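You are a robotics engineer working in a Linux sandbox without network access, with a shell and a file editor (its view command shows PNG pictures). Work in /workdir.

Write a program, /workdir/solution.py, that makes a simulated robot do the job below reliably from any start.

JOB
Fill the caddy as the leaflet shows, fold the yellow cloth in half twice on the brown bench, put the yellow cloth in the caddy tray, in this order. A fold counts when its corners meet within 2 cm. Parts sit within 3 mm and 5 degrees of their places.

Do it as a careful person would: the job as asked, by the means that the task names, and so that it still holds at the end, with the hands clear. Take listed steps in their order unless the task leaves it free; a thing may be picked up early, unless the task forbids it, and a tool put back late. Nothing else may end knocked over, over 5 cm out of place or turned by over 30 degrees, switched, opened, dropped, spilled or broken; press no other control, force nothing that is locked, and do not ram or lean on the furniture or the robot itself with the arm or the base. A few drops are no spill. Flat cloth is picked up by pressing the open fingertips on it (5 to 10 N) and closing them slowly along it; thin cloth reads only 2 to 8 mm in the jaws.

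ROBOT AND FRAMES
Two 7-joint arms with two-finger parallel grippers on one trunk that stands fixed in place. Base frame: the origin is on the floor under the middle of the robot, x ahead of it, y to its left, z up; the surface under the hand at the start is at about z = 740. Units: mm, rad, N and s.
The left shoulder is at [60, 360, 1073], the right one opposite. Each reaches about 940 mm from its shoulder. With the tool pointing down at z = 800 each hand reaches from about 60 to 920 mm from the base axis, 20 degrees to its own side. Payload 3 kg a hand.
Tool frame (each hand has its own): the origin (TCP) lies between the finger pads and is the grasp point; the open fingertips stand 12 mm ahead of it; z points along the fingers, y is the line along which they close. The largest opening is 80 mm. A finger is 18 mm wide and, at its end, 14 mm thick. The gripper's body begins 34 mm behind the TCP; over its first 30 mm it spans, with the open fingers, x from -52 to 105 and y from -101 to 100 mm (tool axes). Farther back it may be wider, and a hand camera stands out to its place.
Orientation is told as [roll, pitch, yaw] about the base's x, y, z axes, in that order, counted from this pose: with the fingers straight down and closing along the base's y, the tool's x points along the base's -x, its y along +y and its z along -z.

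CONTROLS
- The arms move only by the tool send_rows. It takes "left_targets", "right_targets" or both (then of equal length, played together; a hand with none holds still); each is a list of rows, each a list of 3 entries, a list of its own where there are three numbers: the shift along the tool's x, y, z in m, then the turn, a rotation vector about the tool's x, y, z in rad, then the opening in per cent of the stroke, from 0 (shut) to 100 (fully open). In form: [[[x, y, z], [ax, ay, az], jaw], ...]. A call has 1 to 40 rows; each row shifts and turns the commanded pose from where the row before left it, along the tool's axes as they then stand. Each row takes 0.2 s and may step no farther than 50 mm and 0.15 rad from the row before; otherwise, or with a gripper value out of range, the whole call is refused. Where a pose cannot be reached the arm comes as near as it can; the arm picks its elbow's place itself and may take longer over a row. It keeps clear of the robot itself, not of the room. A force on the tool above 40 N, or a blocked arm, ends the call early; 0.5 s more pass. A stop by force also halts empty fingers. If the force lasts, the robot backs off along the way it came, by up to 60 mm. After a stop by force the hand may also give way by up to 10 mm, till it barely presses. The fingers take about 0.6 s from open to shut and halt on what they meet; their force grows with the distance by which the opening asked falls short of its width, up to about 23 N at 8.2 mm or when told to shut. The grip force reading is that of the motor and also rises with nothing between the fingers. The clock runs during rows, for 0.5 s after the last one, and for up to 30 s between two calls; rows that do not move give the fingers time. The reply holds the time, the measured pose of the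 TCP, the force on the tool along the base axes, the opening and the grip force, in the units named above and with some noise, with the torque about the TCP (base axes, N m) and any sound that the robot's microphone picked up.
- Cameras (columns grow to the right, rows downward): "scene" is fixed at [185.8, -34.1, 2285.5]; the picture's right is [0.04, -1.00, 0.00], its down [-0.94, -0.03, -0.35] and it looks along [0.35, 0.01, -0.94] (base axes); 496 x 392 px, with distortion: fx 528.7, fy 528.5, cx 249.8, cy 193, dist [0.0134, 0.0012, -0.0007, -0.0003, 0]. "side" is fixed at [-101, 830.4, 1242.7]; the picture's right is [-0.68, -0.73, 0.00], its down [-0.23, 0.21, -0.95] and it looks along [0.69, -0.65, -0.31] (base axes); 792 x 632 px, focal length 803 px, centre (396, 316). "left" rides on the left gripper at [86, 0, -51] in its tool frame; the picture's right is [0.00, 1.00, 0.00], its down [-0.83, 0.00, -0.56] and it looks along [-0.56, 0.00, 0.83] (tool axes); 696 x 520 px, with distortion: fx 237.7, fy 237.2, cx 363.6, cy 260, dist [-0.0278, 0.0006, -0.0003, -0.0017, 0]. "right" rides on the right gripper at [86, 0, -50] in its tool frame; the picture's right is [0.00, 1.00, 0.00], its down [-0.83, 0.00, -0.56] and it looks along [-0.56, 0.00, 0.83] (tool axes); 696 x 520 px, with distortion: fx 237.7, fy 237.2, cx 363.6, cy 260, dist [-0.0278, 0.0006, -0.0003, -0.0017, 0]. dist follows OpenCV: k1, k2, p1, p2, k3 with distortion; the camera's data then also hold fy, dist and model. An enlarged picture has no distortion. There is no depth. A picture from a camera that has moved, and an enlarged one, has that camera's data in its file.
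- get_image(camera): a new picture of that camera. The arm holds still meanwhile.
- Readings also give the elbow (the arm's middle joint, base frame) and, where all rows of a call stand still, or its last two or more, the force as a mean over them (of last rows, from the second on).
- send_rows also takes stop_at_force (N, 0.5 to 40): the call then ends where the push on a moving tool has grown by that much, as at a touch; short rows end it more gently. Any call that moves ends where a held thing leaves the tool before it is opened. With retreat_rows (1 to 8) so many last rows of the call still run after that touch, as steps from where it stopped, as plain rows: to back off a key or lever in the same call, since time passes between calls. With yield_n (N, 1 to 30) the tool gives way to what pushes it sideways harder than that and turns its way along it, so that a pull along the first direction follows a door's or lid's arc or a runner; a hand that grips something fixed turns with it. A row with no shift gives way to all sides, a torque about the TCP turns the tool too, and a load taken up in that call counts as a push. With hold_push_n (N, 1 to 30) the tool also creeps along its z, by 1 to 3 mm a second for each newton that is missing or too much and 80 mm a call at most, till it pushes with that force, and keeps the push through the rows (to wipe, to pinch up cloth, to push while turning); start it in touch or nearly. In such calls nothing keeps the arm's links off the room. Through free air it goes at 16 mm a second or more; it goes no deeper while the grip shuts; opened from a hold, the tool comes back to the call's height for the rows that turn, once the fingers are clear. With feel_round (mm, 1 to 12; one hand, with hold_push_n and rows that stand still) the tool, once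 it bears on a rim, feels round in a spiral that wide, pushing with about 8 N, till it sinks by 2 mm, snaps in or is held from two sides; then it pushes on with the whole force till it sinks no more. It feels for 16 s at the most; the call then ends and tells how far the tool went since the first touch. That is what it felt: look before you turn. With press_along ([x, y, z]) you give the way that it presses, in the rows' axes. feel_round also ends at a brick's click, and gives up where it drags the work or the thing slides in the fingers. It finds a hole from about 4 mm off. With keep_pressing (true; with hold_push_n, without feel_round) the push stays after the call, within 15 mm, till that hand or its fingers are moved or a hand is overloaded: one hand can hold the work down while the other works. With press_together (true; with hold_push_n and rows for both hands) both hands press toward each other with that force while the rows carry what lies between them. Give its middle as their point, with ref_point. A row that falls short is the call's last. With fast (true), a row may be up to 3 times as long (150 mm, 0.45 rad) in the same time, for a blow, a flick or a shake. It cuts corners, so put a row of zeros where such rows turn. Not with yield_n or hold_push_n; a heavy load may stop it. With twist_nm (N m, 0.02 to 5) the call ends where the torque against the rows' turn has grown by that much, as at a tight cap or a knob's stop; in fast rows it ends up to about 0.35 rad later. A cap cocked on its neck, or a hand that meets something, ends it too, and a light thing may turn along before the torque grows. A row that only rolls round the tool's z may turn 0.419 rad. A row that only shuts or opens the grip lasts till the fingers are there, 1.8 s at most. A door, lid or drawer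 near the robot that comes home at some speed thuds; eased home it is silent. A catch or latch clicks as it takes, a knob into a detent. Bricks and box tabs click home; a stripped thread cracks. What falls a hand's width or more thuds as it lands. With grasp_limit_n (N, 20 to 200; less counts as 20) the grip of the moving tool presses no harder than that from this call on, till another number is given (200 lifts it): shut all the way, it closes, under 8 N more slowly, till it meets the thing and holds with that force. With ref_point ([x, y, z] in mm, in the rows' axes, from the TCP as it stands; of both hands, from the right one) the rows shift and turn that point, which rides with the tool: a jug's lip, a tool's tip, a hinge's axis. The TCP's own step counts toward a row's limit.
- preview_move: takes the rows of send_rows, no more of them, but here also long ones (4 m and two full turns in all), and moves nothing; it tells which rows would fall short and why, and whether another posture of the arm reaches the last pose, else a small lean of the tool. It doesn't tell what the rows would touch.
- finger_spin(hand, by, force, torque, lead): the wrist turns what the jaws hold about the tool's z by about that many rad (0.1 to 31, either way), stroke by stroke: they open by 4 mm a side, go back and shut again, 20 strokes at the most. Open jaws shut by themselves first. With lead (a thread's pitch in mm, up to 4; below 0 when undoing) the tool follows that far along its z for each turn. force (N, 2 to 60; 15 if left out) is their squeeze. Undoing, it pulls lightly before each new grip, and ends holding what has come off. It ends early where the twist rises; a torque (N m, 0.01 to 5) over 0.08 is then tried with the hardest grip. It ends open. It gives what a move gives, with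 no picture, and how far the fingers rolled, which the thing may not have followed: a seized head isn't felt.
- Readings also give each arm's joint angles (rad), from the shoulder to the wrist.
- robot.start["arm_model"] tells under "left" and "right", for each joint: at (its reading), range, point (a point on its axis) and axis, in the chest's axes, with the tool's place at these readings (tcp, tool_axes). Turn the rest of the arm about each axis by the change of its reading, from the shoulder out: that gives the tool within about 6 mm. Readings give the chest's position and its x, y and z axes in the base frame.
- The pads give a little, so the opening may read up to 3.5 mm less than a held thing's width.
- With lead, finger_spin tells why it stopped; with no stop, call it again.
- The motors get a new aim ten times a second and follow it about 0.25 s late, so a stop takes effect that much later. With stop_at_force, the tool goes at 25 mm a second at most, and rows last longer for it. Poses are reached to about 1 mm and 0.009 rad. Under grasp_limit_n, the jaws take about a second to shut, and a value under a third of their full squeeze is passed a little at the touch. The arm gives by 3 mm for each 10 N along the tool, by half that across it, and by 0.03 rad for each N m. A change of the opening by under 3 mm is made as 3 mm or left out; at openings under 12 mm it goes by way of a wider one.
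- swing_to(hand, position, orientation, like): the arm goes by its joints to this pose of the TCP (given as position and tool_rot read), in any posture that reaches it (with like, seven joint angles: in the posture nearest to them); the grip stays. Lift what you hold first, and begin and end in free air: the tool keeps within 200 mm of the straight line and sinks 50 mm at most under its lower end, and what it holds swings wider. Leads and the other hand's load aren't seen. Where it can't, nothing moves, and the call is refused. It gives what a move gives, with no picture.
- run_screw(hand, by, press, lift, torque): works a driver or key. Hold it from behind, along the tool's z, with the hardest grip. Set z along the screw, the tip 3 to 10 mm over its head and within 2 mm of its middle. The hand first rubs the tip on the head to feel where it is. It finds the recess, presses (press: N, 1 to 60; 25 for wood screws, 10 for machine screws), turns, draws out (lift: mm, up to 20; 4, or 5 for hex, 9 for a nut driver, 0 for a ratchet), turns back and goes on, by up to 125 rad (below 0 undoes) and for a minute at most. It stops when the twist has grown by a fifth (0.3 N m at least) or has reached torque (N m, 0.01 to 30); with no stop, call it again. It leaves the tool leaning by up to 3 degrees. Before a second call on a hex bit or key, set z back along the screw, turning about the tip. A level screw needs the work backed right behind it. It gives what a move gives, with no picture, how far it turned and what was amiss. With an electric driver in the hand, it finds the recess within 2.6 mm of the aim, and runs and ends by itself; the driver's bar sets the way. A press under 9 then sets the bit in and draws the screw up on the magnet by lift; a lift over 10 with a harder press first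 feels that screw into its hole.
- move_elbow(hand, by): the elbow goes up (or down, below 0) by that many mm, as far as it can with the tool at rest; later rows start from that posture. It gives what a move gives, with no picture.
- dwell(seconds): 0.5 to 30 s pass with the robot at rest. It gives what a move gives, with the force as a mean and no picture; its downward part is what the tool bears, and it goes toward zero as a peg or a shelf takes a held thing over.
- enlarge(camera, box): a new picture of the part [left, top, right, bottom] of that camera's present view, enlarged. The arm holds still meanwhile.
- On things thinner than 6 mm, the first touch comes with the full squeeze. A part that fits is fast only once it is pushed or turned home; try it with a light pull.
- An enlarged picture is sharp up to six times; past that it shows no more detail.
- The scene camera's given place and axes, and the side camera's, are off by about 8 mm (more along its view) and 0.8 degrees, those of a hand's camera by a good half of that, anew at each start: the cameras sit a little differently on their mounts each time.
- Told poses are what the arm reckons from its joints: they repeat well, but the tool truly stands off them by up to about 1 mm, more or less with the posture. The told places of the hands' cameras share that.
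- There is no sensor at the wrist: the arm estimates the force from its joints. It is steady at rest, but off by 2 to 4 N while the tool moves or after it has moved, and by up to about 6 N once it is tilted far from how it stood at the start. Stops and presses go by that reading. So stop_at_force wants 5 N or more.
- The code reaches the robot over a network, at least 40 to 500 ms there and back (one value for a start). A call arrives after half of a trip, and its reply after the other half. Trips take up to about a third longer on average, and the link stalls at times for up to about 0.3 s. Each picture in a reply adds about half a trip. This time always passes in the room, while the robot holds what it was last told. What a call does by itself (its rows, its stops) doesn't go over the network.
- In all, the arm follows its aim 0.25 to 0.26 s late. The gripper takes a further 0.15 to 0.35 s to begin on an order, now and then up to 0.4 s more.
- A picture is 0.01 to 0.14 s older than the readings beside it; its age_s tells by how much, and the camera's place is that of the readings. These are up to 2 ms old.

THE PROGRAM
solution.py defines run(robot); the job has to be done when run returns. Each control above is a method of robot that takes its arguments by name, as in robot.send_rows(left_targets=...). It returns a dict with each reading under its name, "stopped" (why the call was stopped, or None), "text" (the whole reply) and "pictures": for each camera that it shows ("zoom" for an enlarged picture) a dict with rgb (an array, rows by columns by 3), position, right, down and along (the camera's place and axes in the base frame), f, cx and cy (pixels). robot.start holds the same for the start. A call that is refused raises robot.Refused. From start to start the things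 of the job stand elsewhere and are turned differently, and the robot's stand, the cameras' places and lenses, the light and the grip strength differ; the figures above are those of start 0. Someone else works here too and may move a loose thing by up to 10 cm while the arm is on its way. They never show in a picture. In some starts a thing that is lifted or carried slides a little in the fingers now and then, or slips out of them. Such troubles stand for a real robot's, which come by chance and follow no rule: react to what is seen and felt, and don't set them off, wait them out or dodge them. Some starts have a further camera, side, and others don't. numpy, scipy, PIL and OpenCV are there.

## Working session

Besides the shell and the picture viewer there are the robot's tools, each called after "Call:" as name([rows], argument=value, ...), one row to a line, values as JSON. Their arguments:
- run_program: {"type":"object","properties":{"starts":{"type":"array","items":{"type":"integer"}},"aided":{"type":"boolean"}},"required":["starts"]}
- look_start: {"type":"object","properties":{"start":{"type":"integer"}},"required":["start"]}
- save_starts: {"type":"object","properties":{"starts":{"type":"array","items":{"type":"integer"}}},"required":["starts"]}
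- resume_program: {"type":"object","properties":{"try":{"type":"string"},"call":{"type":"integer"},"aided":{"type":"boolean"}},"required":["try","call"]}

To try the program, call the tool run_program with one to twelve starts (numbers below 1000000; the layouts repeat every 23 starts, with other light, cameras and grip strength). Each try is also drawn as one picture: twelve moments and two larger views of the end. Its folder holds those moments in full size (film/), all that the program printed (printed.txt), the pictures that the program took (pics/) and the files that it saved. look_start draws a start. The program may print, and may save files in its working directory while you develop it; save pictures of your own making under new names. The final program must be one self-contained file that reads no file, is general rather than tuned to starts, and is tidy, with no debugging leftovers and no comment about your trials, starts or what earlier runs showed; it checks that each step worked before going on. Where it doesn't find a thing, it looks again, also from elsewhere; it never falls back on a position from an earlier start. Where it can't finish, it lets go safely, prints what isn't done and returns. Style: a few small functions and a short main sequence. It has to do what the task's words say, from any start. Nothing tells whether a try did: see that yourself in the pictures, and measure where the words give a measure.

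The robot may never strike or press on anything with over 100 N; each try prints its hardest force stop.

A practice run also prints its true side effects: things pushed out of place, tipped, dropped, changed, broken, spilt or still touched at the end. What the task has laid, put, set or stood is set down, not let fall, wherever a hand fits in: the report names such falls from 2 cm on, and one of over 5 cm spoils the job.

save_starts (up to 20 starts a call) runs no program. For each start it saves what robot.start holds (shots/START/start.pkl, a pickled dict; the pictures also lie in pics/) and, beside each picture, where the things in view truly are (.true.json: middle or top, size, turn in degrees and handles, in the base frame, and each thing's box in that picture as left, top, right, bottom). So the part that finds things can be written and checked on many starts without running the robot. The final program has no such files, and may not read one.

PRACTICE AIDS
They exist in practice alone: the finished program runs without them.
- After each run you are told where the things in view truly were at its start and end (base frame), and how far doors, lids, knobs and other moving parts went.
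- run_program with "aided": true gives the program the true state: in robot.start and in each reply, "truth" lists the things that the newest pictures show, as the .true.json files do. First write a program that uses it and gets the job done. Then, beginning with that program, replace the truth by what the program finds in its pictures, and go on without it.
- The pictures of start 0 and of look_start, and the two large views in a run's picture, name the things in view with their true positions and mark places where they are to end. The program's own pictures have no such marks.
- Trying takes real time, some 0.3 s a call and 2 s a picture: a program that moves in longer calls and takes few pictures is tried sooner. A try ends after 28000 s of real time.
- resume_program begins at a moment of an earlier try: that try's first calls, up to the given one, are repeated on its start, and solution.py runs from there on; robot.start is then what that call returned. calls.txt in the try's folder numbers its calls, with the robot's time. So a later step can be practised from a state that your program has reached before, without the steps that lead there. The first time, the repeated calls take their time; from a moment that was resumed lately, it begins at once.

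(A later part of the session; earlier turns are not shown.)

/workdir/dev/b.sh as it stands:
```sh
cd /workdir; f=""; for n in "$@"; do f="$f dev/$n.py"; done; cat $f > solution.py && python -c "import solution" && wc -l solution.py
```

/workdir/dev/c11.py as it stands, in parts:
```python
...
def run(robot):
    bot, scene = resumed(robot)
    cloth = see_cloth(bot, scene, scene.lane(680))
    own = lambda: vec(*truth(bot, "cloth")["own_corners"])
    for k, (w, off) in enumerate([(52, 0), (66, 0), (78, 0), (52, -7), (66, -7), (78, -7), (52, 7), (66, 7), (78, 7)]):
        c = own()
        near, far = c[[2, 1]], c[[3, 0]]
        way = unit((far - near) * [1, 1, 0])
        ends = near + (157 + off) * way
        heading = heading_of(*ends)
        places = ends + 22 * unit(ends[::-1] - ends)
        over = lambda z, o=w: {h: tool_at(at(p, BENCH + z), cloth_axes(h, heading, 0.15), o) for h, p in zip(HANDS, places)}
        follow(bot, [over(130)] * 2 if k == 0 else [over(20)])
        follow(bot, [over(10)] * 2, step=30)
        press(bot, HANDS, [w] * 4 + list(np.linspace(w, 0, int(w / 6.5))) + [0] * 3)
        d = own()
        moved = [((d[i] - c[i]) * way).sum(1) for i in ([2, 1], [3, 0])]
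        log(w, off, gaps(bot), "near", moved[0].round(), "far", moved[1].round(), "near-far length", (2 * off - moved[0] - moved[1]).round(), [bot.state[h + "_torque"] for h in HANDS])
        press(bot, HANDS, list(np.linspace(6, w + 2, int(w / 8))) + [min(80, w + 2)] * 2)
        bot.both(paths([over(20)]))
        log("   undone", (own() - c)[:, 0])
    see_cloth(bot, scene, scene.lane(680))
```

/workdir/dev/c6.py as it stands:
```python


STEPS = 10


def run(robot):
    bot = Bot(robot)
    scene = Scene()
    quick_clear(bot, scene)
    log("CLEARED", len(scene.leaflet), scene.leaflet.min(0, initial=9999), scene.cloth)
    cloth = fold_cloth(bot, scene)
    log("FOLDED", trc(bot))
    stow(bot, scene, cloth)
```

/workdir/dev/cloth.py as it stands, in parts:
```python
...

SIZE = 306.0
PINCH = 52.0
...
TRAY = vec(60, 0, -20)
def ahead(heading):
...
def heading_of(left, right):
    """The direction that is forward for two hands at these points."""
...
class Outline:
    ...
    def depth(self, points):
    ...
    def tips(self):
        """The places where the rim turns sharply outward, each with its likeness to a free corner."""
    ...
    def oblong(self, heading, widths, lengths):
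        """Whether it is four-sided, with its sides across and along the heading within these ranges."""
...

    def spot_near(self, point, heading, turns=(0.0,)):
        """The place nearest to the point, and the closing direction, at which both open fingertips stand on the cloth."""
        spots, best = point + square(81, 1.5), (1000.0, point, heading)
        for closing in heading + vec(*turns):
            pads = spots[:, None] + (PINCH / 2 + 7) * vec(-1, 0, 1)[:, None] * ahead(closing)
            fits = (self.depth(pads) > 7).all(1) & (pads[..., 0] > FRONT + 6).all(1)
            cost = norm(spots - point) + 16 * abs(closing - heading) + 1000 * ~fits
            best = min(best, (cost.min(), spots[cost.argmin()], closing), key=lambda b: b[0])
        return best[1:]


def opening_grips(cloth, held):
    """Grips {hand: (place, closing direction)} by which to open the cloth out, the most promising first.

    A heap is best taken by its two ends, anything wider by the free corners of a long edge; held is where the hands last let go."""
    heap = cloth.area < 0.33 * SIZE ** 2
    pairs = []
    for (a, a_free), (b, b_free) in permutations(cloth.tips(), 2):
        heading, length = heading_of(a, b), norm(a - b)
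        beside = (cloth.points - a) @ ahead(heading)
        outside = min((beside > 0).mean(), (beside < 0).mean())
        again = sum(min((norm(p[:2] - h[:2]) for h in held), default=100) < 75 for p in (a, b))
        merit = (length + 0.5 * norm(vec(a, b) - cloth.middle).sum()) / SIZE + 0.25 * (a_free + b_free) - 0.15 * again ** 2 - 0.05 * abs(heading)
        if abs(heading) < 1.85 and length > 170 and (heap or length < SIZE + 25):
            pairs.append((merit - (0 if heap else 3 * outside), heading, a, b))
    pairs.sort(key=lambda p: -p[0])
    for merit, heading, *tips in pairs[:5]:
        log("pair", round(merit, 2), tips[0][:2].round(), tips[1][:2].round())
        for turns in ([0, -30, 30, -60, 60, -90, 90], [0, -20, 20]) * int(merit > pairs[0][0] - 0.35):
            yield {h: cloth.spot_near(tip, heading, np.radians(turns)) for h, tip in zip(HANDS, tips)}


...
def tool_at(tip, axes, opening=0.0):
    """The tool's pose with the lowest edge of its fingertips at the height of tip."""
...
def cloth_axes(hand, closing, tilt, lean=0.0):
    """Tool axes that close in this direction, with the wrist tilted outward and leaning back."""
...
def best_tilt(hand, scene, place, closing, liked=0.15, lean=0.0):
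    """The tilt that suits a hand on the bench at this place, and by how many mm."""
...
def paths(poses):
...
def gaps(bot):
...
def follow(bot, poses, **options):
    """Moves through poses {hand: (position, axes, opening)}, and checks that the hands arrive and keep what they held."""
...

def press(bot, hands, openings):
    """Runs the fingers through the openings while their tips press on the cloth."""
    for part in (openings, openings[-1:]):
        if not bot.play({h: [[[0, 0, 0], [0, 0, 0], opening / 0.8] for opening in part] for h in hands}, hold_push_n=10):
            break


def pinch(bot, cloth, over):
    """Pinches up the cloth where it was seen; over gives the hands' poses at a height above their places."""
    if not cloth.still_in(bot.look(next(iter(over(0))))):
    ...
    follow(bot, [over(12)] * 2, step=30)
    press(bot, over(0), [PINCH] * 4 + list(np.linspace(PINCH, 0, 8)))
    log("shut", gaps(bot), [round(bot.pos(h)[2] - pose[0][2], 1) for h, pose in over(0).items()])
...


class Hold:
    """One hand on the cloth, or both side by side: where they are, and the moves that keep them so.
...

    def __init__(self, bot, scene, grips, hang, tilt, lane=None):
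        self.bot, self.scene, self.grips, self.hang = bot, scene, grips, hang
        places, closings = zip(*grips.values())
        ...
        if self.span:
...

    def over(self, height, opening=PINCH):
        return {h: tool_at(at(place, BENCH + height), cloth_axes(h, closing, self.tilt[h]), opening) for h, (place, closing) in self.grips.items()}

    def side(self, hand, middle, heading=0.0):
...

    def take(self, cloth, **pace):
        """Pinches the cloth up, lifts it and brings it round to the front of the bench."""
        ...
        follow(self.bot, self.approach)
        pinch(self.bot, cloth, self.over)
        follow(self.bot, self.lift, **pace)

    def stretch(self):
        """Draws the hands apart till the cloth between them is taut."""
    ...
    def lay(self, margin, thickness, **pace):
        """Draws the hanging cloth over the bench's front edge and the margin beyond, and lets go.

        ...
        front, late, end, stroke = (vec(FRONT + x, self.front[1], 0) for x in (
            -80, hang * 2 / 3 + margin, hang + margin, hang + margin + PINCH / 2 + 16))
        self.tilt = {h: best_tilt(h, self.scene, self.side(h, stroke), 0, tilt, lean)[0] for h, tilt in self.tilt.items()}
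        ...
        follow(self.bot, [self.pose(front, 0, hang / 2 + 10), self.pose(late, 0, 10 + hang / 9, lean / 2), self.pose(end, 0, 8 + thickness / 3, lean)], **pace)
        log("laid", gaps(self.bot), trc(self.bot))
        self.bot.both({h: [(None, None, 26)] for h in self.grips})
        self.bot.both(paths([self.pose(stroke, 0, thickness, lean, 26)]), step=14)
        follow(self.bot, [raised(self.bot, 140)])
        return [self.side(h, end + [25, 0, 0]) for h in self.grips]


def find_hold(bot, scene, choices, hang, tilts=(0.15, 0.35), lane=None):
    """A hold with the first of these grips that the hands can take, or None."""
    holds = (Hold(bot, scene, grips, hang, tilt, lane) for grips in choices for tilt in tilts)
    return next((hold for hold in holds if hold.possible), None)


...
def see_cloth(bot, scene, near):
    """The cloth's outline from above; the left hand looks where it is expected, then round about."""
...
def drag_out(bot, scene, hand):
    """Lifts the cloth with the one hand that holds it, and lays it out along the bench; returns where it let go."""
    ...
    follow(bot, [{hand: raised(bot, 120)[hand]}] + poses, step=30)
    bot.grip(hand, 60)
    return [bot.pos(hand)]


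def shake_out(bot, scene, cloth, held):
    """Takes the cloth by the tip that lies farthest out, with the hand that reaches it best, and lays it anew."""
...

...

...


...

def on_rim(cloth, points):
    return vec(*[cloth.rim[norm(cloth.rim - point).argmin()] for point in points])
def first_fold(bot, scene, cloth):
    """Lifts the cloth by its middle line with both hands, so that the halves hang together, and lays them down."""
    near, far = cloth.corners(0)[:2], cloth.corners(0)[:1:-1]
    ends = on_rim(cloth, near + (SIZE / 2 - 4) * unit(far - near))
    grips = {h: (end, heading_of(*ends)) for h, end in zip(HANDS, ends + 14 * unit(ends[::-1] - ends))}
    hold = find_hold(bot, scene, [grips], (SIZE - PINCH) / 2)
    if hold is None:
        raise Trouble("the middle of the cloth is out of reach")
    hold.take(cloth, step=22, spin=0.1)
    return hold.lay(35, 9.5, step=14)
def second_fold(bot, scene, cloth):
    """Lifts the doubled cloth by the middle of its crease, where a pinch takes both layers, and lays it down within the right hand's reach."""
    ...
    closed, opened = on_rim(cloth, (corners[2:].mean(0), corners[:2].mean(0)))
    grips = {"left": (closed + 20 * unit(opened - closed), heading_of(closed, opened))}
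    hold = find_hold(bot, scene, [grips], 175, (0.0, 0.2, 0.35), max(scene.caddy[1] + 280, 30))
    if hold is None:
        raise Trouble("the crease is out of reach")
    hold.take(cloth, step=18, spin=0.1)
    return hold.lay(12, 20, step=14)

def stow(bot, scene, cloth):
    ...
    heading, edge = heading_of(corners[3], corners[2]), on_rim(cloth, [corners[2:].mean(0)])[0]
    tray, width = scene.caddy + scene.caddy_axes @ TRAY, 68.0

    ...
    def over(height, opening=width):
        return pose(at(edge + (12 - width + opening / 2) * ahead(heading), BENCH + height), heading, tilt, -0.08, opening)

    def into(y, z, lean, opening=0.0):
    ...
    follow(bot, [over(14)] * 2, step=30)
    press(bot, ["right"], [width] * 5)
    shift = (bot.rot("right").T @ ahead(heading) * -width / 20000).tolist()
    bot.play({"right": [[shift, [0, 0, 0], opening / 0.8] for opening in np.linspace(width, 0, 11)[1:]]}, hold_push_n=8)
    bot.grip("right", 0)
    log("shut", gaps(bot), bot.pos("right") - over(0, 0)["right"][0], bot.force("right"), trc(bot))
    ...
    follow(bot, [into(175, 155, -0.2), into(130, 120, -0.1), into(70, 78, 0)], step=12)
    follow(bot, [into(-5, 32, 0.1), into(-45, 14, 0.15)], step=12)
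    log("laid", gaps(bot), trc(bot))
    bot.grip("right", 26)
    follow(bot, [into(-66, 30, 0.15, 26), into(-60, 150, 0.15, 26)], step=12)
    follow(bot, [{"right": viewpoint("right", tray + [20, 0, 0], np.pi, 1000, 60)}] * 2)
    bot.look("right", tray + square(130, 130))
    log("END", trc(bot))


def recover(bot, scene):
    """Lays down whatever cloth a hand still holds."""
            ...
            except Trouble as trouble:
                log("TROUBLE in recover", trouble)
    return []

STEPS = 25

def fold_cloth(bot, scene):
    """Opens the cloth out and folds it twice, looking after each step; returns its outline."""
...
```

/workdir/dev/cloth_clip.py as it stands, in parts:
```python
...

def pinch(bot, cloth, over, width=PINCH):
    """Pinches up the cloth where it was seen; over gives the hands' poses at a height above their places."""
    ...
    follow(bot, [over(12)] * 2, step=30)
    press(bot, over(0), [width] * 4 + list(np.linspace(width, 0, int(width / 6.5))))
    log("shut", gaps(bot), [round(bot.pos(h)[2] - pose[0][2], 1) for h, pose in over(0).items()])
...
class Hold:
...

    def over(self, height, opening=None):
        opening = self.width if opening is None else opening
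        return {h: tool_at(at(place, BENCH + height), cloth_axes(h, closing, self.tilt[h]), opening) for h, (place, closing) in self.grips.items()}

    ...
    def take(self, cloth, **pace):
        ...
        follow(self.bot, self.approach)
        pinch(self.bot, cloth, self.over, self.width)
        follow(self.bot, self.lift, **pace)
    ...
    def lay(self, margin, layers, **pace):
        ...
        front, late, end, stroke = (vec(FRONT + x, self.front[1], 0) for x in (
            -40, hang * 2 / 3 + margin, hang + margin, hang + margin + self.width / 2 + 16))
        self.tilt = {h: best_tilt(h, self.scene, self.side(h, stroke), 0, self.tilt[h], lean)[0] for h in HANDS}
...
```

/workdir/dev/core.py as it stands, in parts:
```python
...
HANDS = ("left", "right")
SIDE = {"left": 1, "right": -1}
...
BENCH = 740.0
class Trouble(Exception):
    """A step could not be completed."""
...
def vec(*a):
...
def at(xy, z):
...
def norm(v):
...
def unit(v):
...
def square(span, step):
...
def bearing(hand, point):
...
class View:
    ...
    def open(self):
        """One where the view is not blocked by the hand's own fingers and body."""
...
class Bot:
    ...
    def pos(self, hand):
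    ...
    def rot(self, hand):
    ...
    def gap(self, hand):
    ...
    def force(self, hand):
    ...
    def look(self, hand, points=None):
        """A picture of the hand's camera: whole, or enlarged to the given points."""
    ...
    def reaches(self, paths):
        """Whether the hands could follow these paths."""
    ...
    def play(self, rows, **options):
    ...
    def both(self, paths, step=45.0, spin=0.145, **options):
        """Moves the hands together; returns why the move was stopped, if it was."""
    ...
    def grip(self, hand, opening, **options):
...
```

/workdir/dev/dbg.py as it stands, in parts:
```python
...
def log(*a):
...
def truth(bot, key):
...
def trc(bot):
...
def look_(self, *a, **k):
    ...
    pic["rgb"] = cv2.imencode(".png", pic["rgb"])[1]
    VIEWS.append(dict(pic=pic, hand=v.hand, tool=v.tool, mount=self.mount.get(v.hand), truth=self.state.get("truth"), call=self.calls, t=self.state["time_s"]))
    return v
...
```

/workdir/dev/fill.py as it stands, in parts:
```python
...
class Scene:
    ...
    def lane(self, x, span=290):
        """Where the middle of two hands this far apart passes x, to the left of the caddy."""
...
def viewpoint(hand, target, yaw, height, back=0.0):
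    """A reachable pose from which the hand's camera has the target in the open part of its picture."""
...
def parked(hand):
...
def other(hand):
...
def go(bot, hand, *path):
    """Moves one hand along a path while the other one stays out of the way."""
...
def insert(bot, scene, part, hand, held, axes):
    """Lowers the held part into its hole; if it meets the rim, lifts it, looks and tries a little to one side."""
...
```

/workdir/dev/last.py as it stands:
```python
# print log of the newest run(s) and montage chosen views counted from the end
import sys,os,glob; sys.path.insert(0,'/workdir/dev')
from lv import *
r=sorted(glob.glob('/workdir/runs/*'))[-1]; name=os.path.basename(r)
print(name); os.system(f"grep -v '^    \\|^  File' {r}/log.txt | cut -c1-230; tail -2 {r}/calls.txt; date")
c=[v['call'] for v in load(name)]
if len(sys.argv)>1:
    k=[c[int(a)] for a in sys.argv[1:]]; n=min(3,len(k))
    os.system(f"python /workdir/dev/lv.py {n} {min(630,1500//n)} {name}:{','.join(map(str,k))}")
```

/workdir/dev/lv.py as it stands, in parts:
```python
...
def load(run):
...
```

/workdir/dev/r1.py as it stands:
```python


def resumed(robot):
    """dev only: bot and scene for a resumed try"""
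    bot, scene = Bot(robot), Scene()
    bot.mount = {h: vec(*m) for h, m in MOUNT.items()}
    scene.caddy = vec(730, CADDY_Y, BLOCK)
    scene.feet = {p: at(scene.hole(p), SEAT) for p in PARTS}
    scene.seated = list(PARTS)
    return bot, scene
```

```bash
cd /workdir; python dev/last.py -1
```

```text
[146 c6] SEEN 0.93 True TRUE [[798, 14, 747], [568, 0, 754], [551, 313, 741], [785, 324, 745]] open 0.87 top 754.0
[162 c9] 52 0 [2.8, 7.6] near [27. 23.] far [-19. -23.] near-far length [-8. -0.] [[0.15, 0.11, 0.04], [-0.31, -0.09, -0.07]]
[166 c11]    undone [ 0.  3. 11.  2.]
[179 c14] 66 0 [7.8, 2.5] near [20. 28.] far [-19. -15.] near-far length [ -1. -13.] [[0.03, 0.06, 0.0], [-0.45, 0.01, -0.05]]
[183 c16]    undone [ 2.  0. 10.  5.]
[195 c19] 78 0 [7.8, 7.6] near [25. 28.] far [-35. -23.] near-far length [10. -5.] [[0.17, 0.04, 0.12], [-0.22, 0.13, -0.01]]
[200 c21]    undone [-8. -6. 13.  4.]
[212 c24] 52 -7 [7.6, 2.5] near [ 3. 23.] far [-21. -19.] near-far length [  4. -18.] [[0.22, -0.11, -0.02], [-0.29, 0.09, 0.04]]
[216 c26]    undone [ 3.  0. -2.  1.]
[228 c29] 66 -7 [6.7, 2.5] near [13. 25.] far [-27. -22.] near-far length [ -0. -17.] [[-0.04, -0.07, 0.12], [-0.56, -0.05, -0.04]]
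[232 c31]    undone [-7. -5.  3. -2.]
[247 c34] 78 -7 [15.1, 7.6] near [11. 38.] far [-32. -31.] near-far length [  7. -20.] [[0.2, 0.09, -0.07], [-0.17, 0.03, -0.07]]
[253 c36]    undone [5. 1. 0. 2.]
[265 c39] 52 7 [7.6, 7.6] near [13. 22.] far [-17. -26.] near-far length [18. 18.] [[0.2, -0.17, 0.09], [-0.24, 0.01, -0.16]]
[271 c41]    undone [-5.  0. 14.  2.]
[284 c44] 66 7 [8.4, 3.4] near [13. 32.] far [-27. -26.] near-far length [27.  9.] [[-0.04, -0.25, -0.04], [-0.19, -0.11, 0.03]]
[285 c45] STOPPED stopped in row 1 (left hand): the held thing left the tool; the commanded pose is now the measured one
[288 c47]    undone [ 5.  1. 22.  3.]
[300 c50] 78 7 [7.3, 6.7] near [-11.  36.] far [-16. -40.] near-far length [41. 18.] [[0.24, -0.11, 0.01], [-0.15, 0.06, 0.11]]
[304 c52]    undone [-2.  1. -9.  5.]
[313 c56] SEEN 0.86 True TRUE [[791, 13, 745], [563, 28, 753], [613, 337, 741], [807, 315, 742]] open 0.81 top 760.0
[313 c56] real 454
126 313.4 s get_image
127 313.7 s enlarge
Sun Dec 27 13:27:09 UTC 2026
031_start1
```

```bash
cd /workdir; grep -m1 -A1 mount runs/030_start3/log.txt | cut -c1-200; sed -n 105,108p runs/030_start3/calls.txt; python - <<'EOF'
import sys; sys.path.insert(0,'dev')
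from lv import load
v=load('030_start3')[-1]; V=load('030_start3')
print({x['hand']:x['mount'].round(4).tolist() for x in V})
EOF
cat >> dev/r1.py <<'EOF'


def resumed_from_truth(robot, mounts):
    """dev only"""
    global MOUNT, CADDY_Y
    MOUNT = mounts
    CADDY_Y = [t for t in robot.start["truth"] if t["name"].endswith("bench")][0]["centre"][1] - 320
    return resumed(robot)
EOF
python - <<'EOF'
import sys; sys.path.insert(0,'/workdir/dev')
from lv import load
print([t for t in load('030_start3')[-1]['truth'] if 'bench' in t['name']])
EOF
```

```text
[18 c15] mount {'left': ([ 1.27, -0.73, -0.13, -0.  ,  0.  ,  0.  ]), 'right': ([-3.61,  1.99, -0.58, -0.  ,  0.  , -0.  ])} [ 730.07 -470.12  768.  ] -0.0007841911577184697 {'oil bottle': ([696.3,  5
[70 c45] CLEARED 590 [ 914. -504.  650.] [ 770. -120.  775.]
105 223.4 s send_rows
106 225.4 s send_rows
107 229.4 s send_rows
108 233.1 s send_rows
{'left': [1.2655, -0.732, -0.1257, -0.0025, 0.0041, 0.0003], 'right': [0.0, 0.0, 0.0, 0.0, 0.0, 0.0]}
[{'name': 'brown bench', 'top': [871.0, -150.0, 740.0], 'size': [1340.0, 696.0], 'yaw': -90.0}]
```

```bash
cd /workdir; python - <<'EOF'
s=open('dev/r1.py').read()
s=s[:s.index("\n\ndef resumed_from_truth")]
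open('dev/r1.py','w').write(s)
s=open('dev/dbg.py').read()
s=s.replace("mount=self.mount.get(v.hand),","mount=self.mount.get(v.hand), mounts=dict(self.mount),")
open('dev/dbg.py','w').write(s)
EOF
cat > dev/mk.py <<'EOF'
# mk.py run c : writes dev/m0.py (MOUNT, CADDY_Y) and prints the try's call number of my call c (a view)
import sys; sys.path.insert(0,'/workdir/dev')
from lv import load
run,c=sys.argv[1],int(sys.argv[2]); V=load(run); v=[x for x in V if x['call']==c][0]
m=V[-1].get('mounts') or {x['hand']:x['mount'] for x in V}
y=[t for x in V for t in (x['truth'] or []) if t['name'].endswith('bench')][0]['top'][1]-320
open('/workdir/dev/m0.py','w').write(f"\n\nMOUNT = { {h:[round(float(a),4) for a in m[h]] for h in m} }\nCADDY_Y = {y}\n")
print([l.strip() for l in open(f'/workdir/runs/{run}/calls.txt') if l[0].isdigit() and abs(float(l.split()[1])-v['t'])<0.15])
EOF
python dev/mk.py 030_start3 106
cat > dev/c12.py <<'EOF'


def run(robot):
    bot, scene = resumed(robot)
    own = lambda: vec(*truth(bot, "cloth")["own_corners"])
    for k, (w, inset, along) in enumerate([(52, 10, 0), (70, 10, -70), (52, 4, 70), (70, 20, 0), (52, 14, -70), (70, 5, 70), (60, 10, 0), (52, 20, -70)]):
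        cloth = see_cloth(bot, scene, scene.lane(640))
        corners = cloth.corners(0)
        heading = heading_of(corners[3], corners[2])
        closed = on_rim(cloth, [corners[2:].mean(0) + along * ahead(heading + np.pi / 2)])[0]
        place = closed - inset * ahead(heading)
        over = lambda z, o=w: {"left": tool_at(at(place, BENCH + z), cloth_axes("left", heading - np.pi / 2, 0.0), o)}
        c = own()
        follow(bot, [over(130)] * 2, step=50, spin=0.15)
        follow(bot, [over(14)] * 2, step=30)
        press(bot, ["left"], [w] * 4 + list(np.linspace(w, 0, int(w / 6.5))))
        bot.both(paths([over(z, 0) for z in (8, 20, 20)]))
        log("TRIAL", w, inset, along, gaps(bot), (own() - c)[:, 1])
        follow(bot, [over(2, 0)])
        press(bot, ["left"], list(np.linspace(6, w + 2, int(w / 8))) + [min(80, w + 2)] * 2)
        bot.both(paths([over(30)]))
EOF
sh dev/b.sh core items fill cloth r1 m0 c12 dbg
```

```text
['108 233.1 s send_rows', '109 233.2 s get_image']
1478 solution.py
```

Call:
resume_program(try="runs/030_start3", call=109, aided=true)

```text
start 3: the program ran to its end; ended at 358 s after 46 calls; force stops 0; side effects: ck oil on the floor; ck brush on the floor; ck pen on the floor; ck wax on the floor; ck filler on the floor; ck graphite on the floor; picture: runs/032_start3/film.png
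truly, at the start (base frame, mm): door oil bottle middle [695.0, 53.0, 790.0], turned -146.0 degrees; round wax brush middle [807.0, 117.0, 800.0], turned -95.0 degrees; touch-up pen middle [716.0, 190.0, 796.0], turned -69.0 degrees; small wax tin middle [614.0, 143.0, 761.0], turned -130.0 degrees; filler stick middle [587.0, 46.0, 779.0], turned 30.0 degrees; lock graphite puffer middle [621.0, 292.0, 788.0], turned -128.0 degrees; yellow cloth middle [761.0, -119.0, 761.0], its own corners [[713.0, -96.0, 741.0], [705.0, -219.0, 743.0], [727.0, -140.0, 796.0], [818.0, 14.0, 741.0]], 23% lying open; brown bench top [871.0, -150.0, 740.0], turned -90.0 degrees; caddy tray top [790.0, -470.0, 748.0], turned -90.0 degrees; plywood caddy middle [730.0, -470.0, 762.0], turned -90.0 degrees
truly, at the end (base frame, mm): door oil bottle middle [179.0, 602.0, 20.0], turned -107.0 degrees; round wax brush middle [623.0, 555.0, 11.0], turned 123.0 degrees; touch-up pen middle [401.0, 1043.0, 8.0], turned -76.0 degrees; small wax tin middle [469.0, 833.0, 27.0], turned 117.0 degrees; filler stick middle [257.0, 509.0, 14.0], turned 78.0 degrees; lock graphite puffer middle [197.0, 479.0, 12.0], turned 103.0 degrees; yellow cloth middle [659.0, -14.0, 743.0], its own corners [[594.0, 148.0, 741.0], [585.0, -165.0, 741.0], [598.0, -178.0, 742.0], [593.0, 137.0, 743.0]], 51% lying open; brown bench top [871.0, -150.0, 740.0], turned -90.0 degrees; caddy tray top [790.0, -470.0, 748.0], turned -90.0 degrees; leaflet middle [1052.0, -273.0, 873.0], turned -96.0 degrees; plywood caddy middle [730.0, -470.0, 762.0], turned -90.0 degrees
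opped}")
<run_path>.Trouble: a hand did not get there: None
```

```bash
cd /workdir; python dev/last.py -11 -7 -1 | grep -v SEEN
```

```text
[252 c8] TRIAL 52 10 0 [3.2, 79.8] [-2.  0.  4. -1.]
[282 c18] TRIAL 70 10 -70 [4.8, 79.8] [-10.  -7.  -5.  -9.]
[312 c28] TRIAL 52 4 70 [1.7, 79.8] [3. 4. 3. 4.]
[340 c38] TRIAL 70 20 0 [4.0, 79.8] [-5. 14. 17. -2.]
[358 c46] SHORT {'left': (([728.3, -85.7, 786.1]), ([728.82, -86.7 , 766.  ]))} ['(row 4: the arm is stretched; short by 19.0 mm and 0.0 rad)']
[358 c46] Traceback (most recent call last):
<run_path>.Trouble: a hand did not get there: None

[358 c46] real 279
154 356.8 s send_rows
155 358.4 s send_rows
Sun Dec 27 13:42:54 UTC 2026
032_start3Traceback (most recent call last):
  File "/workdir/dev/last.py", line 8, in <module>
    k=[c[int(a)] for a in sys.argv[1:]]; n=min(3,len(k))
       ~^^^^^^^^
IndexError: list index out of range
```

```bash
cd /workdir; python - <<'EOF'
s=open('dev/cloth.py').read()
def rep(a,b,n=1):
    global s
    assert s.count(a)>=1,a
    s=s.replace(a,b)
rep("SIZE = 306.0","SIZE = 314.0")
rep("fits = (self.depth(pads) > 7).all(1)","fits = (self.depth(pads) > 8).all(1) & (self.depth(pads + 8 * outward) > 7).all(1)")
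rep("def spot_near(self, point, heading, turns=(0.0,)):","def spot_near(self, hand, point, heading, turns=(0.0,)):")
rep("""            pads = spots[:, None]""","""            outward = SIDE[hand] * ahead(closing + np.pi / 2)
            pads = spots[:, None]""")
rep("def opening_grips(cloth, held):","def opening_grips(cloth, held, stuck):")
rep("""held is where the hands last let go.\"\"\"""","""held tells where the hands last let go
    and what the jaws read. If that led nowhere, a hand that had a turned-in edge grips beside it, so that it can fall open.\"\"\"""")
rep("for h in held), default=100)","for h, _ in held.values()), default=100)")
rep("""            yield {h: cloth.spot_near(tip, heading, np.radians(turns)) for h, tip in zip(HANDS, tips)}""",
"""            yield {h: cloth.spot_near(h, tip - SIDE[h] * inset[h] * ahead(heading + np.pi / 2), heading, np.radians(turns)) for h, tip in zip(HANDS, tips)}""")
rep("""    pairs = []
""","""    doubled = max(held, key=lambda h: held[h][1], default=None)
    pairs, inset = [], {h: 75 * (stuck and h == doubled) for h in HANDS}
""")
rep("def pinch(bot, cloth, over):","def pinch(bot, cloth, over, width=PINCH):")
rep("[PINCH] * 4 + list(np.linspace(PINCH, 0, 8))","[width] * 4 + list(np.linspace(width, 0, int(width / 6.5)))")
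rep("def __init__(self, bot, scene, grips, hang, tilt, lane=None):\n        self.bot, self.scene, self.grips, self.hang = bot, scene, grips, hang",
    "def __init__(self, bot, scene, grips, hang, tilt, width=PINCH, lane=None):\n        self.bot, self.scene, self.grips, self.hang, self.width = bot, scene, grips, hang, width")
rep("    def over(self, height, opening=PINCH):\n","    def over(self, height, opening=None):\n        opening = self.width if opening is None else opening\n")
rep("pinch(self.bot, cloth, self.over)","pinch(self.bot, cloth, self.over, self.width)")
rep("hang + margin + PINCH / 2 + 16","hang + margin + self.width / 2 + 16")
rep("""        log("laid", gaps(self.bot), trc(self.bot))
""","""        log("laid", gaps(self.bot), trc(self.bot))
        held = {h: (self.side(h, end + [25, 0, 0]), self.bot.gap(h)) for h in self.grips}
""")
rep("return [self.side(h, end + [25, 0, 0]) for h in self.grips]","return held")
rep("tilts=(0.15, 0.35), lane=None):","tilts=(0.15, 0.35), **options):")
rep("Hold(bot, scene, grips, hang, tilt, lane)","Hold(bot, scene, grips, hang, tilt, **options)")
rep("""    bot.grip(hand, 60)
    return [bot.pos(hand)]""","""    held = {hand: (bot.pos(hand), bot.gap(hand))}
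    bot.grip(hand, 60)
    return held""")
a=s.index("def shake_out"); b=s.index("def on_rim")
s=s[:a]+'''def shake_out(bot, scene, cloth, tips):
    """Takes the cloth by the first of these tips that a hand reaches, and lays it anew."""
    for tip in tips:
        inward = cloth.middle - tip
        for hand in HANDS:
            across = bearing(hand, tip) + SIDE[hand] * np.pi / 2
            closing = (np.arctan2(inward[1], inward[0]) - across + np.pi / 2) % np.pi - np.pi / 2 + across
            place, closing = cloth.spot_near(hand, tip, closing, np.radians([0, -30, 30, -60, 60]))
            tilt, spare = best_tilt(hand, scene, place, closing)

            def over(height, opening=PINCH):
                return {hand: tool_at(at(place, BENCH + height), cloth_axes(hand, closing, tilt), opening)}

            approach = [{other(hand): parked(other(hand)), **over(z)} for z in (150, 130, 0)]
            if spare > 0 and bot.reaches(paths(approach)):
                log("shake AT", f"{place[0]:.0f} {place[1]:.0f} {np.cos(closing):.2f} {np.sin(closing):.2f}")
                follow(bot, approach[:2])
                pinch(bot, cloth, over)
                return drag_out(bot, scene, hand)
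    raise Trouble("the cloth is out of reach")


def open_out(bot, scene, cloth, held, stuck):
    """One step toward a flat cloth; stuck counts the steps that have not helped. Returns where the hands let go and what they read."""
    hold = None if stuck > 2 else find_hold(bot, scene, opening_grips(cloth, held, stuck == 1 and cloth.area > 0.6 * SIZE ** 2), 275)
    if hold is None:
        away = np.mean([cloth.middle] + [place for place, _ in held.values()], 0)
        return shake_out(bot, scene, cloth, [tip for tip, _ in sorted(cloth.tips(), key=lambda t: -norm(t[0] - away) - 40 * t[1])])
    hold.take(cloth, step=35)
    hold.stretch()
    return hold.lay(-25, 7, step=24)


'''+s[b:]
rep("near + (SIZE / 2 - 4) * unit(far - near)","near + (SIZE / 2 - 2) * unit(far - near)")
rep("ends + 14 * unit(ends[::-1] - ends)","ends + 22 * unit(ends[::-1] - ends)")
rep("hold = find_hold(bot, scene, [grips], (SIZE - PINCH) / 2)","hold = find_hold(bot, scene, [grips], 127, width=58)")
rep("closed + 20 * unit(opened - closed)","closed + 15 * unit(opened - closed)")
rep("175, (0.0, 0.2, 0.35), max(scene.caddy[1] + 280, 30))","170, (0.0, 0.2, 0.35), width=70, lane=max(scene.caddy[1] + 280, 30))")
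rep("scene.caddy_axes @ TRAY, 68.0","scene.caddy_axes @ TRAY, 60.0")
rep("heading, tilt, -0.08, opening)","heading, tilt, -0.03, opening)")
rep("""    shift = (bot.rot("right").T @ ahead(heading) * -width / 20000).tolist()
    bot.play({"right": [[shift, [0, 0, 0], opening / 0.8] for opening in np.linspace(width, 0, 11)[1:]]}, hold_push_n=8)
""","""    log("pressed", bot.pos("right") - over(0)["right"][0], bot.force("right"), bot.state["right_torque"], trc(bot))
    shift = bot.rot("right").T @ ahead(heading) * -width / 36000
    openings = np.r_[np.linspace(width, 0, 19)[1:], 0]
    bot.play({"right": [[(shift * (k > 0)).tolist(), [0, 0, 0], opening / 0.8] for k, opening in enumerate(openings)]}, hold_push_n=10)
""")
rep("into(-45, 14, 0.15)","into(-48, 14, 0.15)").__class__
rep("into(-66, 30, 0.15, 26)","into(-62, 34, 0.15, 26)")
rep("""    bot.look("right", tray + square(130, 130))
""","""    bot.look("right", tray + square(130, 130))
    close_up(bot, "right", vec(*truth(bot, "cloth")["own_corners"]).mean(0))
""")
rep("""                log("TROUBLE in recover", trouble)
    return []""","""                log("TROUBLE in recover", trouble)
    return {}""")
a=s.index("def fold_cloth")
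s=s[:a]+'''def close_up(bot, hand, point):
    yaw = np.pi if point[0] > 660 else 0.0
    follow(bot, [{hand: viewpoint(hand, point, yaw, 900, -20 * (yaw == 0))}] * 2)
    bot.look(hand, point + square(50, 50))
    log("CLOSE", trc(bot))


def fold_cloth(bot, scene):
    """Opens the cloth out and folds it twice, looking after each step; returns its outline."""
    whole, half = (SIZE - 12, SIZE + 12), (SIZE / 2 - 25, SIZE / 2 + 14)
    last, held, best, stuck, near = None, {}, 0, 0, scene.cloth
    for _ in range(STEPS):
        cloth = see_cloth(bot, scene, near)
        near = scene.lane(680)
        own = vec(*truth(bot, "cloth")["own_corners"])
        apart = np.sort(norm(own[:, None, :2] - own[:, :2]), 1)
        try:
            if last == second_fold:
                close_up(bot, "left", own.mean(0))
                log("FOLD2", apart.max().round(), cloth.oblong(cloth.heading(), half, half), trc(bot))
                if apart.max() < 24:
                    return cloth
                last, best, stuck = None, 0, 0
                held = shake_out(bot, scene, cloth, [cloth.corners(cloth.heading())[1] + 30 * ahead(cloth.heading() + np.pi / 4)])
                continue
            if last == first_fold:
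                for corner in cloth.corners(0)[:2]:
                    bot.look("left", corner + square(50, 50))
                log("FOLD1", apart[:, 1].max().round(), cloth.oblong(0, whole, half), trc(bot))
            if last == first_fold and apart[:, 1].max() < 13:
                last, held = second_fold, second_fold(bot, scene, cloth)
                near = held["left"][0] - [70, 50, 0]
            elif last == open_out and cloth.oblong(0, whole, (SIZE - 62, SIZE + 10)):
                last, held, best = first_fold, first_fold(bot, scene, cloth), 0
            else:
                best, stuck = (cloth.area, 0) if cloth.area > 1.06 * best or stuck > 2 else (best, stuck + 1)
                log("stuck", stuck)
                last, held = open_out, open_out(bot, scene, cloth, held, stuck)
                best *= stuck < 3
        except Trouble as trouble:
            log("TROUBLE", trouble, gaps(bot), trc(bot))
            last, held = None, recover(bot, scene) or held
    raise Trouble("the cloth is not folded")
'''
open('dev/cloth.py','w').write(s)
s=open('dev/c6.py').read()
s=s.replace("STEPS = 10","STEPS = 13")
open('dev/c6.py','w').write(s)
EOF
python dev/mk.py 028_start1 18 2>&1 | tail -1
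cat > dev/m0.py <<'EOF'


MOUNT = {'left': [-0.4671, 4.2579, -4.5575, -0.0025, 0.0033, -0.005], 'right': [2.49, -2.19, 1.07, -0.007, 0.002, 0.002]}
CADDY_Y = -170
EOF
sh dev/b.sh core items fill cloth r1 c7 dbg
```

```text
['109 225.9 s send_rows', '110 225.9 s get_image']
1495 solution.py
```

Call:
resume_program(try="runs/017_start1", call=92, aided=true)

```text
start 1: the program ran to its end; ended at 237 s after 21 calls; force stops 0; side effects: ck oil on the floor; ck brush on the floor; ck pen on the floor; ck filler on the floor; ck graphite on the floor; picture: runs/033_start1/film.png
truly, at the start (base frame, mm): door oil bottle middle [587.0, 335.0, 790.0], turned 36.0 degrees; round wax brush middle [849.0, 415.0, 800.0], turned -83.0 degrees; touch-up pen middle [739.0, 313.0, 796.0], turned -101.0 degrees; small wax tin middle [785.0, 642.0, 761.0], turned 128.0 degrees; filler stick middle [945.0, 463.0, 779.0], turned -108.0 degrees; lock graphite puffer middle [665.0, 331.0, 788.0], turned -121.0 degrees; yellow cloth middle [746.0, 227.0, 760.0], its own corners [[691.0, 232.0, 741.0], [744.0, 120.0, 741.0], [753.0, 212.0, 796.0], [802.0, 356.0, 741.0]], 25% lying open; brown bench top [871.0, 150.0, 740.0], turned -90.0 degrees; caddy tray top [790.0, -170.0, 748.0], turned -90.0 degrees; plywood caddy middle [730.0, -170.0, 762.0], turned -90.0 degrees
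truly, at the end (base frame, mm): door oil bottle middle [292.0, 572.0, 20.0], turned 84.0 degrees; round wax brush middle [481.0, 565.0, 11.0], turned -88.0 degrees; small wax tin middle [785.0, 642.0, 761.0], turned 128.0 degrees; yellow cloth middle [628.0, 86.0, 746.0], its own corners [[525.0, 73.0, 741.0], [534.0, 48.0, 741.0], [525.0, 90.0, 743.0], [518.0, 86.0, 741.0]], 27% lying open; brown bench top [871.0, 150.0, 740.0], turned -90.0 degrees; caddy tray top [790.0, -170.0, 748.0], turned -90.0 degrees; plywood caddy middle [730.0, -170.0, 762.0], turned -90.0 degrees; leaflet middle [1034.0, 186.0, 873.0], turned -94.0 degrees
opped}")
<run_path>.Trouble: a hand did not get there: None
```

```bash
cd /workdir; python dev/last.py -3 -2 -1
```

```text
[184 c4] SEEN 0.52 True TRUE [[552, 66, 741], [550, 69, 754], [553, 384, 742], [556, 383, 741]] open 0.51 top 754.0
[184 c4] hold {'left': (([689., 223.]), -91)} [0.] [18] True
[184 c4] AT 689 223 -0.02 -1.00
[190 c6] still 1.0 840
[202 c8] shut [9.0, 79.8] [(2.1)]
[203 c9] pinched [4.5, 79.8] TRUE [[567, 73, 741], [565, 76, 754], [565, 376, 742], [567, 375, 741]] open 0.47 top 772.0
[214 c11] hang [3.9, 79.8] [0.] TRUE [[466, 48, 769], [474, 25, 786], [453, 68, 776], [463, 58, 767]] open 0.12 top 968.0
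[221 c12] laid [3.9, 79.8] TRUE [[524, 74, 741], [533, 48, 741], [524, 91, 743], [518, 86, 741]] open 0.26 top 775.0
[228 c18] SEEN 0.28 True TRUE [[525, 73, 741], [534, 48, 741], [525, 90, 743], [518, 86, 741]] open 0.27 top 776.0
[228 c18] oblong [167.53 138.9  158.58 157.06] 1.154
[228 c18] FOLDED TRUE [[525, 73, 741], [534, 48, 741], [525, 90, 743], [518, 86, 741]] open 0.27 top 776.0
[228 c18] stow -35.192224243472516 [702.79  45.48 742.  ] 0.1
[237 c20] SHORT {'right': (([678.3,  25.8, 908.8]), ([687.68,  54.67, 904.15]))} ['(row 16: joint 7 at its end (1 is at the shoulder); short by 30.0 mm and 0.105 rad)']
[237 c20] Traceback (most recent call last):
<run_path>.Trouble: a hand did not get there: None

[237 c20] real 165
112 231.5 s send_rows
113 236.8 s send_rows
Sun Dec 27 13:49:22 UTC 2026
033_start1
```

View /workdir/dev/m.png

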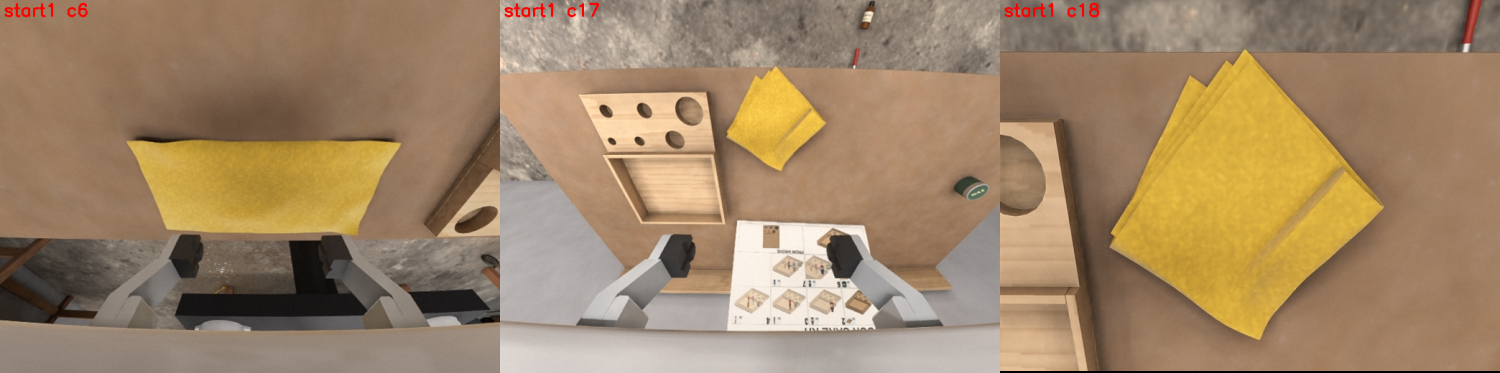

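```bash
cd /workdir; cat > dev/c12.py <<'EOF'


def run(robot):
    bot, scene = resumed(robot)
    own = lambda: vec(*truth(bot, "cloth")["own_corners"])
    cloth = see_cloth(bot, scene, scene.lane(640))
    for k, (w, inset, force, along) in enumerate([(64, 55, 24, 0), (78, 55, 15, 0), (78, 55, 24, 0), (64, 38, 16, 0), (56, 38, 26, 0), (70, 38, 10, 0)]):
        c = own()
        heading = heading_of((c[2] + c[3]) / 2, (c[0] + c[1]) / 2)
        place = c.mean(0) + (152 - inset) * ahead(heading)
        over = lambda z, o=w: {"left": tool_at(at(place, BENCH + z), cloth_axes("left", heading - np.pi / 2, 0.0), o)}
        follow(bot, [over(130 if k == 0 else 30)] * 2, step=50, spin=0.15)
        follow(bot, [over(14)] * 2, step=30)
        rows = lambda os: {"left": [[[0, 0, 0], [0, 0, 0], o / 0.8] for o in os]}
        bot.play(rows([w] * 5 + list(np.linspace(w, 0, int(w / 6.5)))), hold_push_n=force)
        bot.both(paths([over(z, 0) for z in (4, 6, 6, 6)]))
        d = own() - c
        log("TRIAL", w, inset, force, gaps(bot), d[:, 1], d[:, 0])
        bot.play(rows([0] * 3 + list(np.linspace(6, w + 2, int(w / 8))) + [min(80, w + 2)] * 2), hold_push_n=force)
        bot.both(paths([over(30)]))
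        log("      undone", (own() - c)[:, 1], trc(bot))
    cloth = see_cloth(bot, scene, scene.lane(640))
EOF
sed -i 's/(80, w + 2)/(80, w + 2)/; s/np.linspace(6, w + 2, /np.linspace(6, min(80, w + 2), /' dev/c12.py
sh dev/b.sh core items fill cloth r1 m0 c12 dbg
```

```text
1507 solution.py
```

Call:
resume_program(try="runs/017_start1", call=92, aided=true)

```text
start 1: the program ran to its end; ended at 277 s after 43 calls; force stops 0; side effects: ck oil on the floor; ck brush on the floor; ck pen on the floor; ck filler on the floor; ck graphite on the floor; picture: runs/034_start1/film.png
truly, at the start (base frame, mm): door oil bottle middle [587.0, 335.0, 790.0], turned 36.0 degrees; round wax brush middle [849.0, 415.0, 800.0], turned -83.0 degrees; touch-up pen middle [739.0, 313.0, 796.0], turned -101.0 degrees; small wax tin middle [785.0, 642.0, 761.0], turned 128.0 degrees; filler stick middle [945.0, 463.0, 779.0], turned -108.0 degrees; lock graphite puffer middle [665.0, 331.0, 788.0], turned -121.0 degrees; yellow cloth middle [746.0, 227.0, 760.0], its own corners [[691.0, 232.0, 741.0], [744.0, 120.0, 741.0], [753.0, 212.0, 796.0], [802.0, 356.0, 741.0]], 25% lying open; brown bench top [871.0, 150.0, 740.0], turned -90.0 degrees; caddy tray top [790.0, -170.0, 748.0], turned -90.0 degrees; plywood caddy middle [730.0, -170.0, 762.0], turned -90.0 degrees
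truly, at the end (base frame, mm): door oil bottle middle [292.0, 572.0, 20.0], turned 84.0 degrees; round wax brush middle [481.0, 565.0, 11.0], turned -88.0 degrees; small wax tin middle [785.0, 642.0, 761.0], turned 128.0 degrees; lock graphite puffer middle [-143.0, 1057.0, 12.0], turned -58.0 degrees; yellow cloth middle [641.0, 217.0, 743.0], its own corners [[586.0, 57.0, 741.0], [588.0, 63.0, 754.0], [547.0, 348.0, 741.0], [557.0, 371.0, 741.0]], 50% lying open; brown bench top [871.0, 150.0, 740.0], turned -90.0 degrees; caddy tray top [790.0, -170.0, 748.0], turned -90.0 degrees
```

```bash
cd /workdir; python dev/last.py | sed 's/open.*//'
```

```text
[183 c4] SEEN 0.52 True TRUE [[552, 66, 741], [550, 69, 754], [553, 384, 742], [556, 383, 741]] 
[201 c8] TRIAL 64 55 24 [3.4, 79.8] [ 14.  17. -21. -18.] [12. 12.  7.  7.]
[205 c10]       undone [-2.  1. -4. -2.] TRUE [[555, 64, 741], [554, 70, 754], [552, 380, 742], [555, 381, 741]] 
[213 c13] STOPPED stopped in row 15 (left hand): the held thing left the tool; the commanded pose is now the measured one
[215 c14] TRIAL 78 55 15 [3.4, 79.8] [ 21.  22. -28. -24.] [14. 16.  8.  7.]
[220 c16]       undone [ 1.  1. -6. -3.] TRUE [[559, 65, 741], [560, 71, 755], [550, 374, 742], [554, 378, 741]] 
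[224 c19] STOPPED stopped in row 9 (left hand): the held thing left the tool; the commanded pose is now the measured one
[226 c20] TRIAL 78 55 24 [4.2, 79.8] [ 13.  11. -10. -10.] [7. 6. 8. 7.]
[231 c22]       undone [-1. -3.  3.  2.] TRUE [[561, 64, 741], [561, 68, 754], [554, 377, 742], [557, 380, 741]] 
[243 c26] TRIAL 64 38 16 [7.3, 79.8] [ 12.  12. -12. -13.] [ 9.  9. 12. 13.]
[247 c28]       undone [1. 1. 1. 0.] TRUE [[561, 65, 741], [561, 69, 754], [555, 378, 742], [559, 380, 741]] 
[253 c31] STOPPED stopped in row 10 (left hand): the held thing left the tool; the commanded pose is now the measured one
[254 c32] TRIAL 56 38 26 [6.7, 79.8] [10. 10. -9. -9.] [10. 10. 10. 10.]
[258 c34]       undone [ 1.  1. -2. -2.] TRUE [[565, 66, 741], [565, 70, 754], [559, 376, 742], [562, 378, 741]] 
[266 c38] TRIAL 70 38 10 [5.6, 79.8] [  9.  11. -35. -17.] [29. 31.  5. 12.]
[271 c40]       undone [ -9.  -7. -28.  -7.] TRUE [[586, 57, 741], [588, 63, 754], [547, 348, 741], [557, 371, 741]] 
[276 c43] SEEN 0.5 True TRUE [[586, 57, 741], [588, 63, 754], [547, 348, 741], [557, 371, 741]] 
[276 c43] real 320
134 276.6 s get_image
135 276.8 s enlarge
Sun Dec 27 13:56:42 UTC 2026
034_start1
```

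```bash
cd /workdir
python - <<'EOF'
s=open('dev/cloth.py').read()
def rep(a,b,n=1):
    global s
    assert s.count(a)>=1,a
    s=s.replace(a,b)
rep('''def press(bot, hands, openings):
    """Runs the fingers through the openings while their tips press on the cloth."""
    for part in (openings, openings[-1:]):
        if not bot.play({h: [[[0, 0, 0], [0, 0, 0], opening / 0.8] for opening in part] for h in hands}, hold_push_n=10):
            break
''','''def press(bot, hands, openings, push):
    """Runs the fingers through the openings while their tips press on the cloth; goes on from where a false stop left them."""
    for _ in range(3):
        if not bot.play({h: [[[0, 0, 0], [0, 0, 0], opening / 0.8] for opening in openings] for h in hands}, hold_push_n=push):
            break
        openings = [opening for opening in openings if opening < max(map(bot.gap, hands))] or [0]
''')
rep("def pinch(bot, cloth, over, width=PINCH):","def pinch(bot, cloth, over, width=PINCH, push=10):")
rep("list(np.linspace(width, 0, int(width / 6.5))))","list(np.linspace(width, 0, int(width / 6.5))) + [0], push)")
rep("def take(self, cloth, **pace):","def take(self, cloth, push, **pace):")
rep("pinch(self.bot, cloth, self.over, self.width)","pinch(self.bot, cloth, self.over, self.width, push)")
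rep("hold.take(cloth, step=35)","hold.take(cloth, 11, step=35)")
rep("hold.take(cloth, step=22, spin=0.1)","hold.take(cloth, 15, step=22, spin=0.1)")
rep("hold.take(cloth, step=18, spin=0.1)","hold.take(cloth, 22, step=18, spin=0.1)")
rep("closed + 15 * unit(opened - closed)","closed + 56 * unit(opened - closed)")
rep("170, (0.0, 0.2, 0.35), width=70, lane=max(scene.caddy[1] + 280, 30))","150, (0.0, 0.2, 0.35), width=64, lane=max(scene.caddy[1] + 255, 10))")
rep("return hold.lay(12, 20, step=14)","return hold.lay(15, 20, step=14)")
rep('press(bot, ["right"], [width] * 5)','press(bot, ["right"], [width] * 5, 16)')
rep("enumerate(openings)]}, hold_push_n=10)","enumerate(openings)]}, hold_push_n=16)")
rep("held[\"left\"][0] - [70, 50, 0]","held[\"left\"][0] - [70, 20, 0]")
open('dev/cloth.py','w').write(s)
EOF
sh dev/b.sh core items fill cloth r1 c7 dbg
```

```text
1496 solution.py
```

Call:
resume_program(try="runs/017_start1", call=92, aided=true)

```text
start 1: the program ran to its end; ended at 273 s after 37 calls; force stops 0; side effects: ck oil on the floor; ck brush on the floor; ck pen on the floor; ck filler on the floor; ck graphite on the floor; picture: runs/035_start1/film.png
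truly, at the start (base frame, mm): door oil bottle middle [587.0, 335.0, 790.0], turned 36.0 degrees; round wax brush middle [849.0, 415.0, 800.0], turned -83.0 degrees; touch-up pen middle [739.0, 313.0, 796.0], turned -101.0 degrees; small wax tin middle [785.0, 642.0, 761.0], turned 128.0 degrees; filler stick middle [945.0, 463.0, 779.0], turned -108.0 degrees; lock graphite puffer middle [665.0, 331.0, 788.0], turned -121.0 degrees; yellow cloth middle [746.0, 227.0, 760.0], its own corners [[691.0, 232.0, 741.0], [744.0, 120.0, 741.0], [753.0, 212.0, 796.0], [802.0, 356.0, 741.0]], 25% lying open; brown bench top [871.0, 150.0, 740.0], turned -90.0 degrees; caddy tray top [790.0, -170.0, 748.0], turned -90.0 degrees; plywood caddy middle [730.0, -170.0, 762.0], turned -90.0 degrees
truly, at the end (base frame, mm): door oil bottle middle [292.0, 572.0, 20.0], turned 84.0 degrees; round wax brush middle [481.0, 565.0, 11.0], turned -88.0 degrees; touch-up pen middle [-1378.0, -184.0, 8.0], turned -36.0 degrees; small wax tin middle [785.0, 642.0, 761.0], turned 128.0 degrees; yellow cloth middle [796.0, -116.0, 770.0], its own corners [[785.0, -24.0, 747.0], [719.0, -81.0, 749.0], [712.0, -81.0, 749.0], [845.0, -23.0, 753.0]], 28% lying open; brown bench top [871.0, 150.0, 740.0], turned -90.0 degrees; caddy tray top [790.0, -170.0, 748.0], turned -90.0 degrees; plywood caddy middle [730.0, -170.0, 762.0], turned -90.0 degrees; leaflet middle [1034.0, 186.0, 873.0], turned -94.0 degrees
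```

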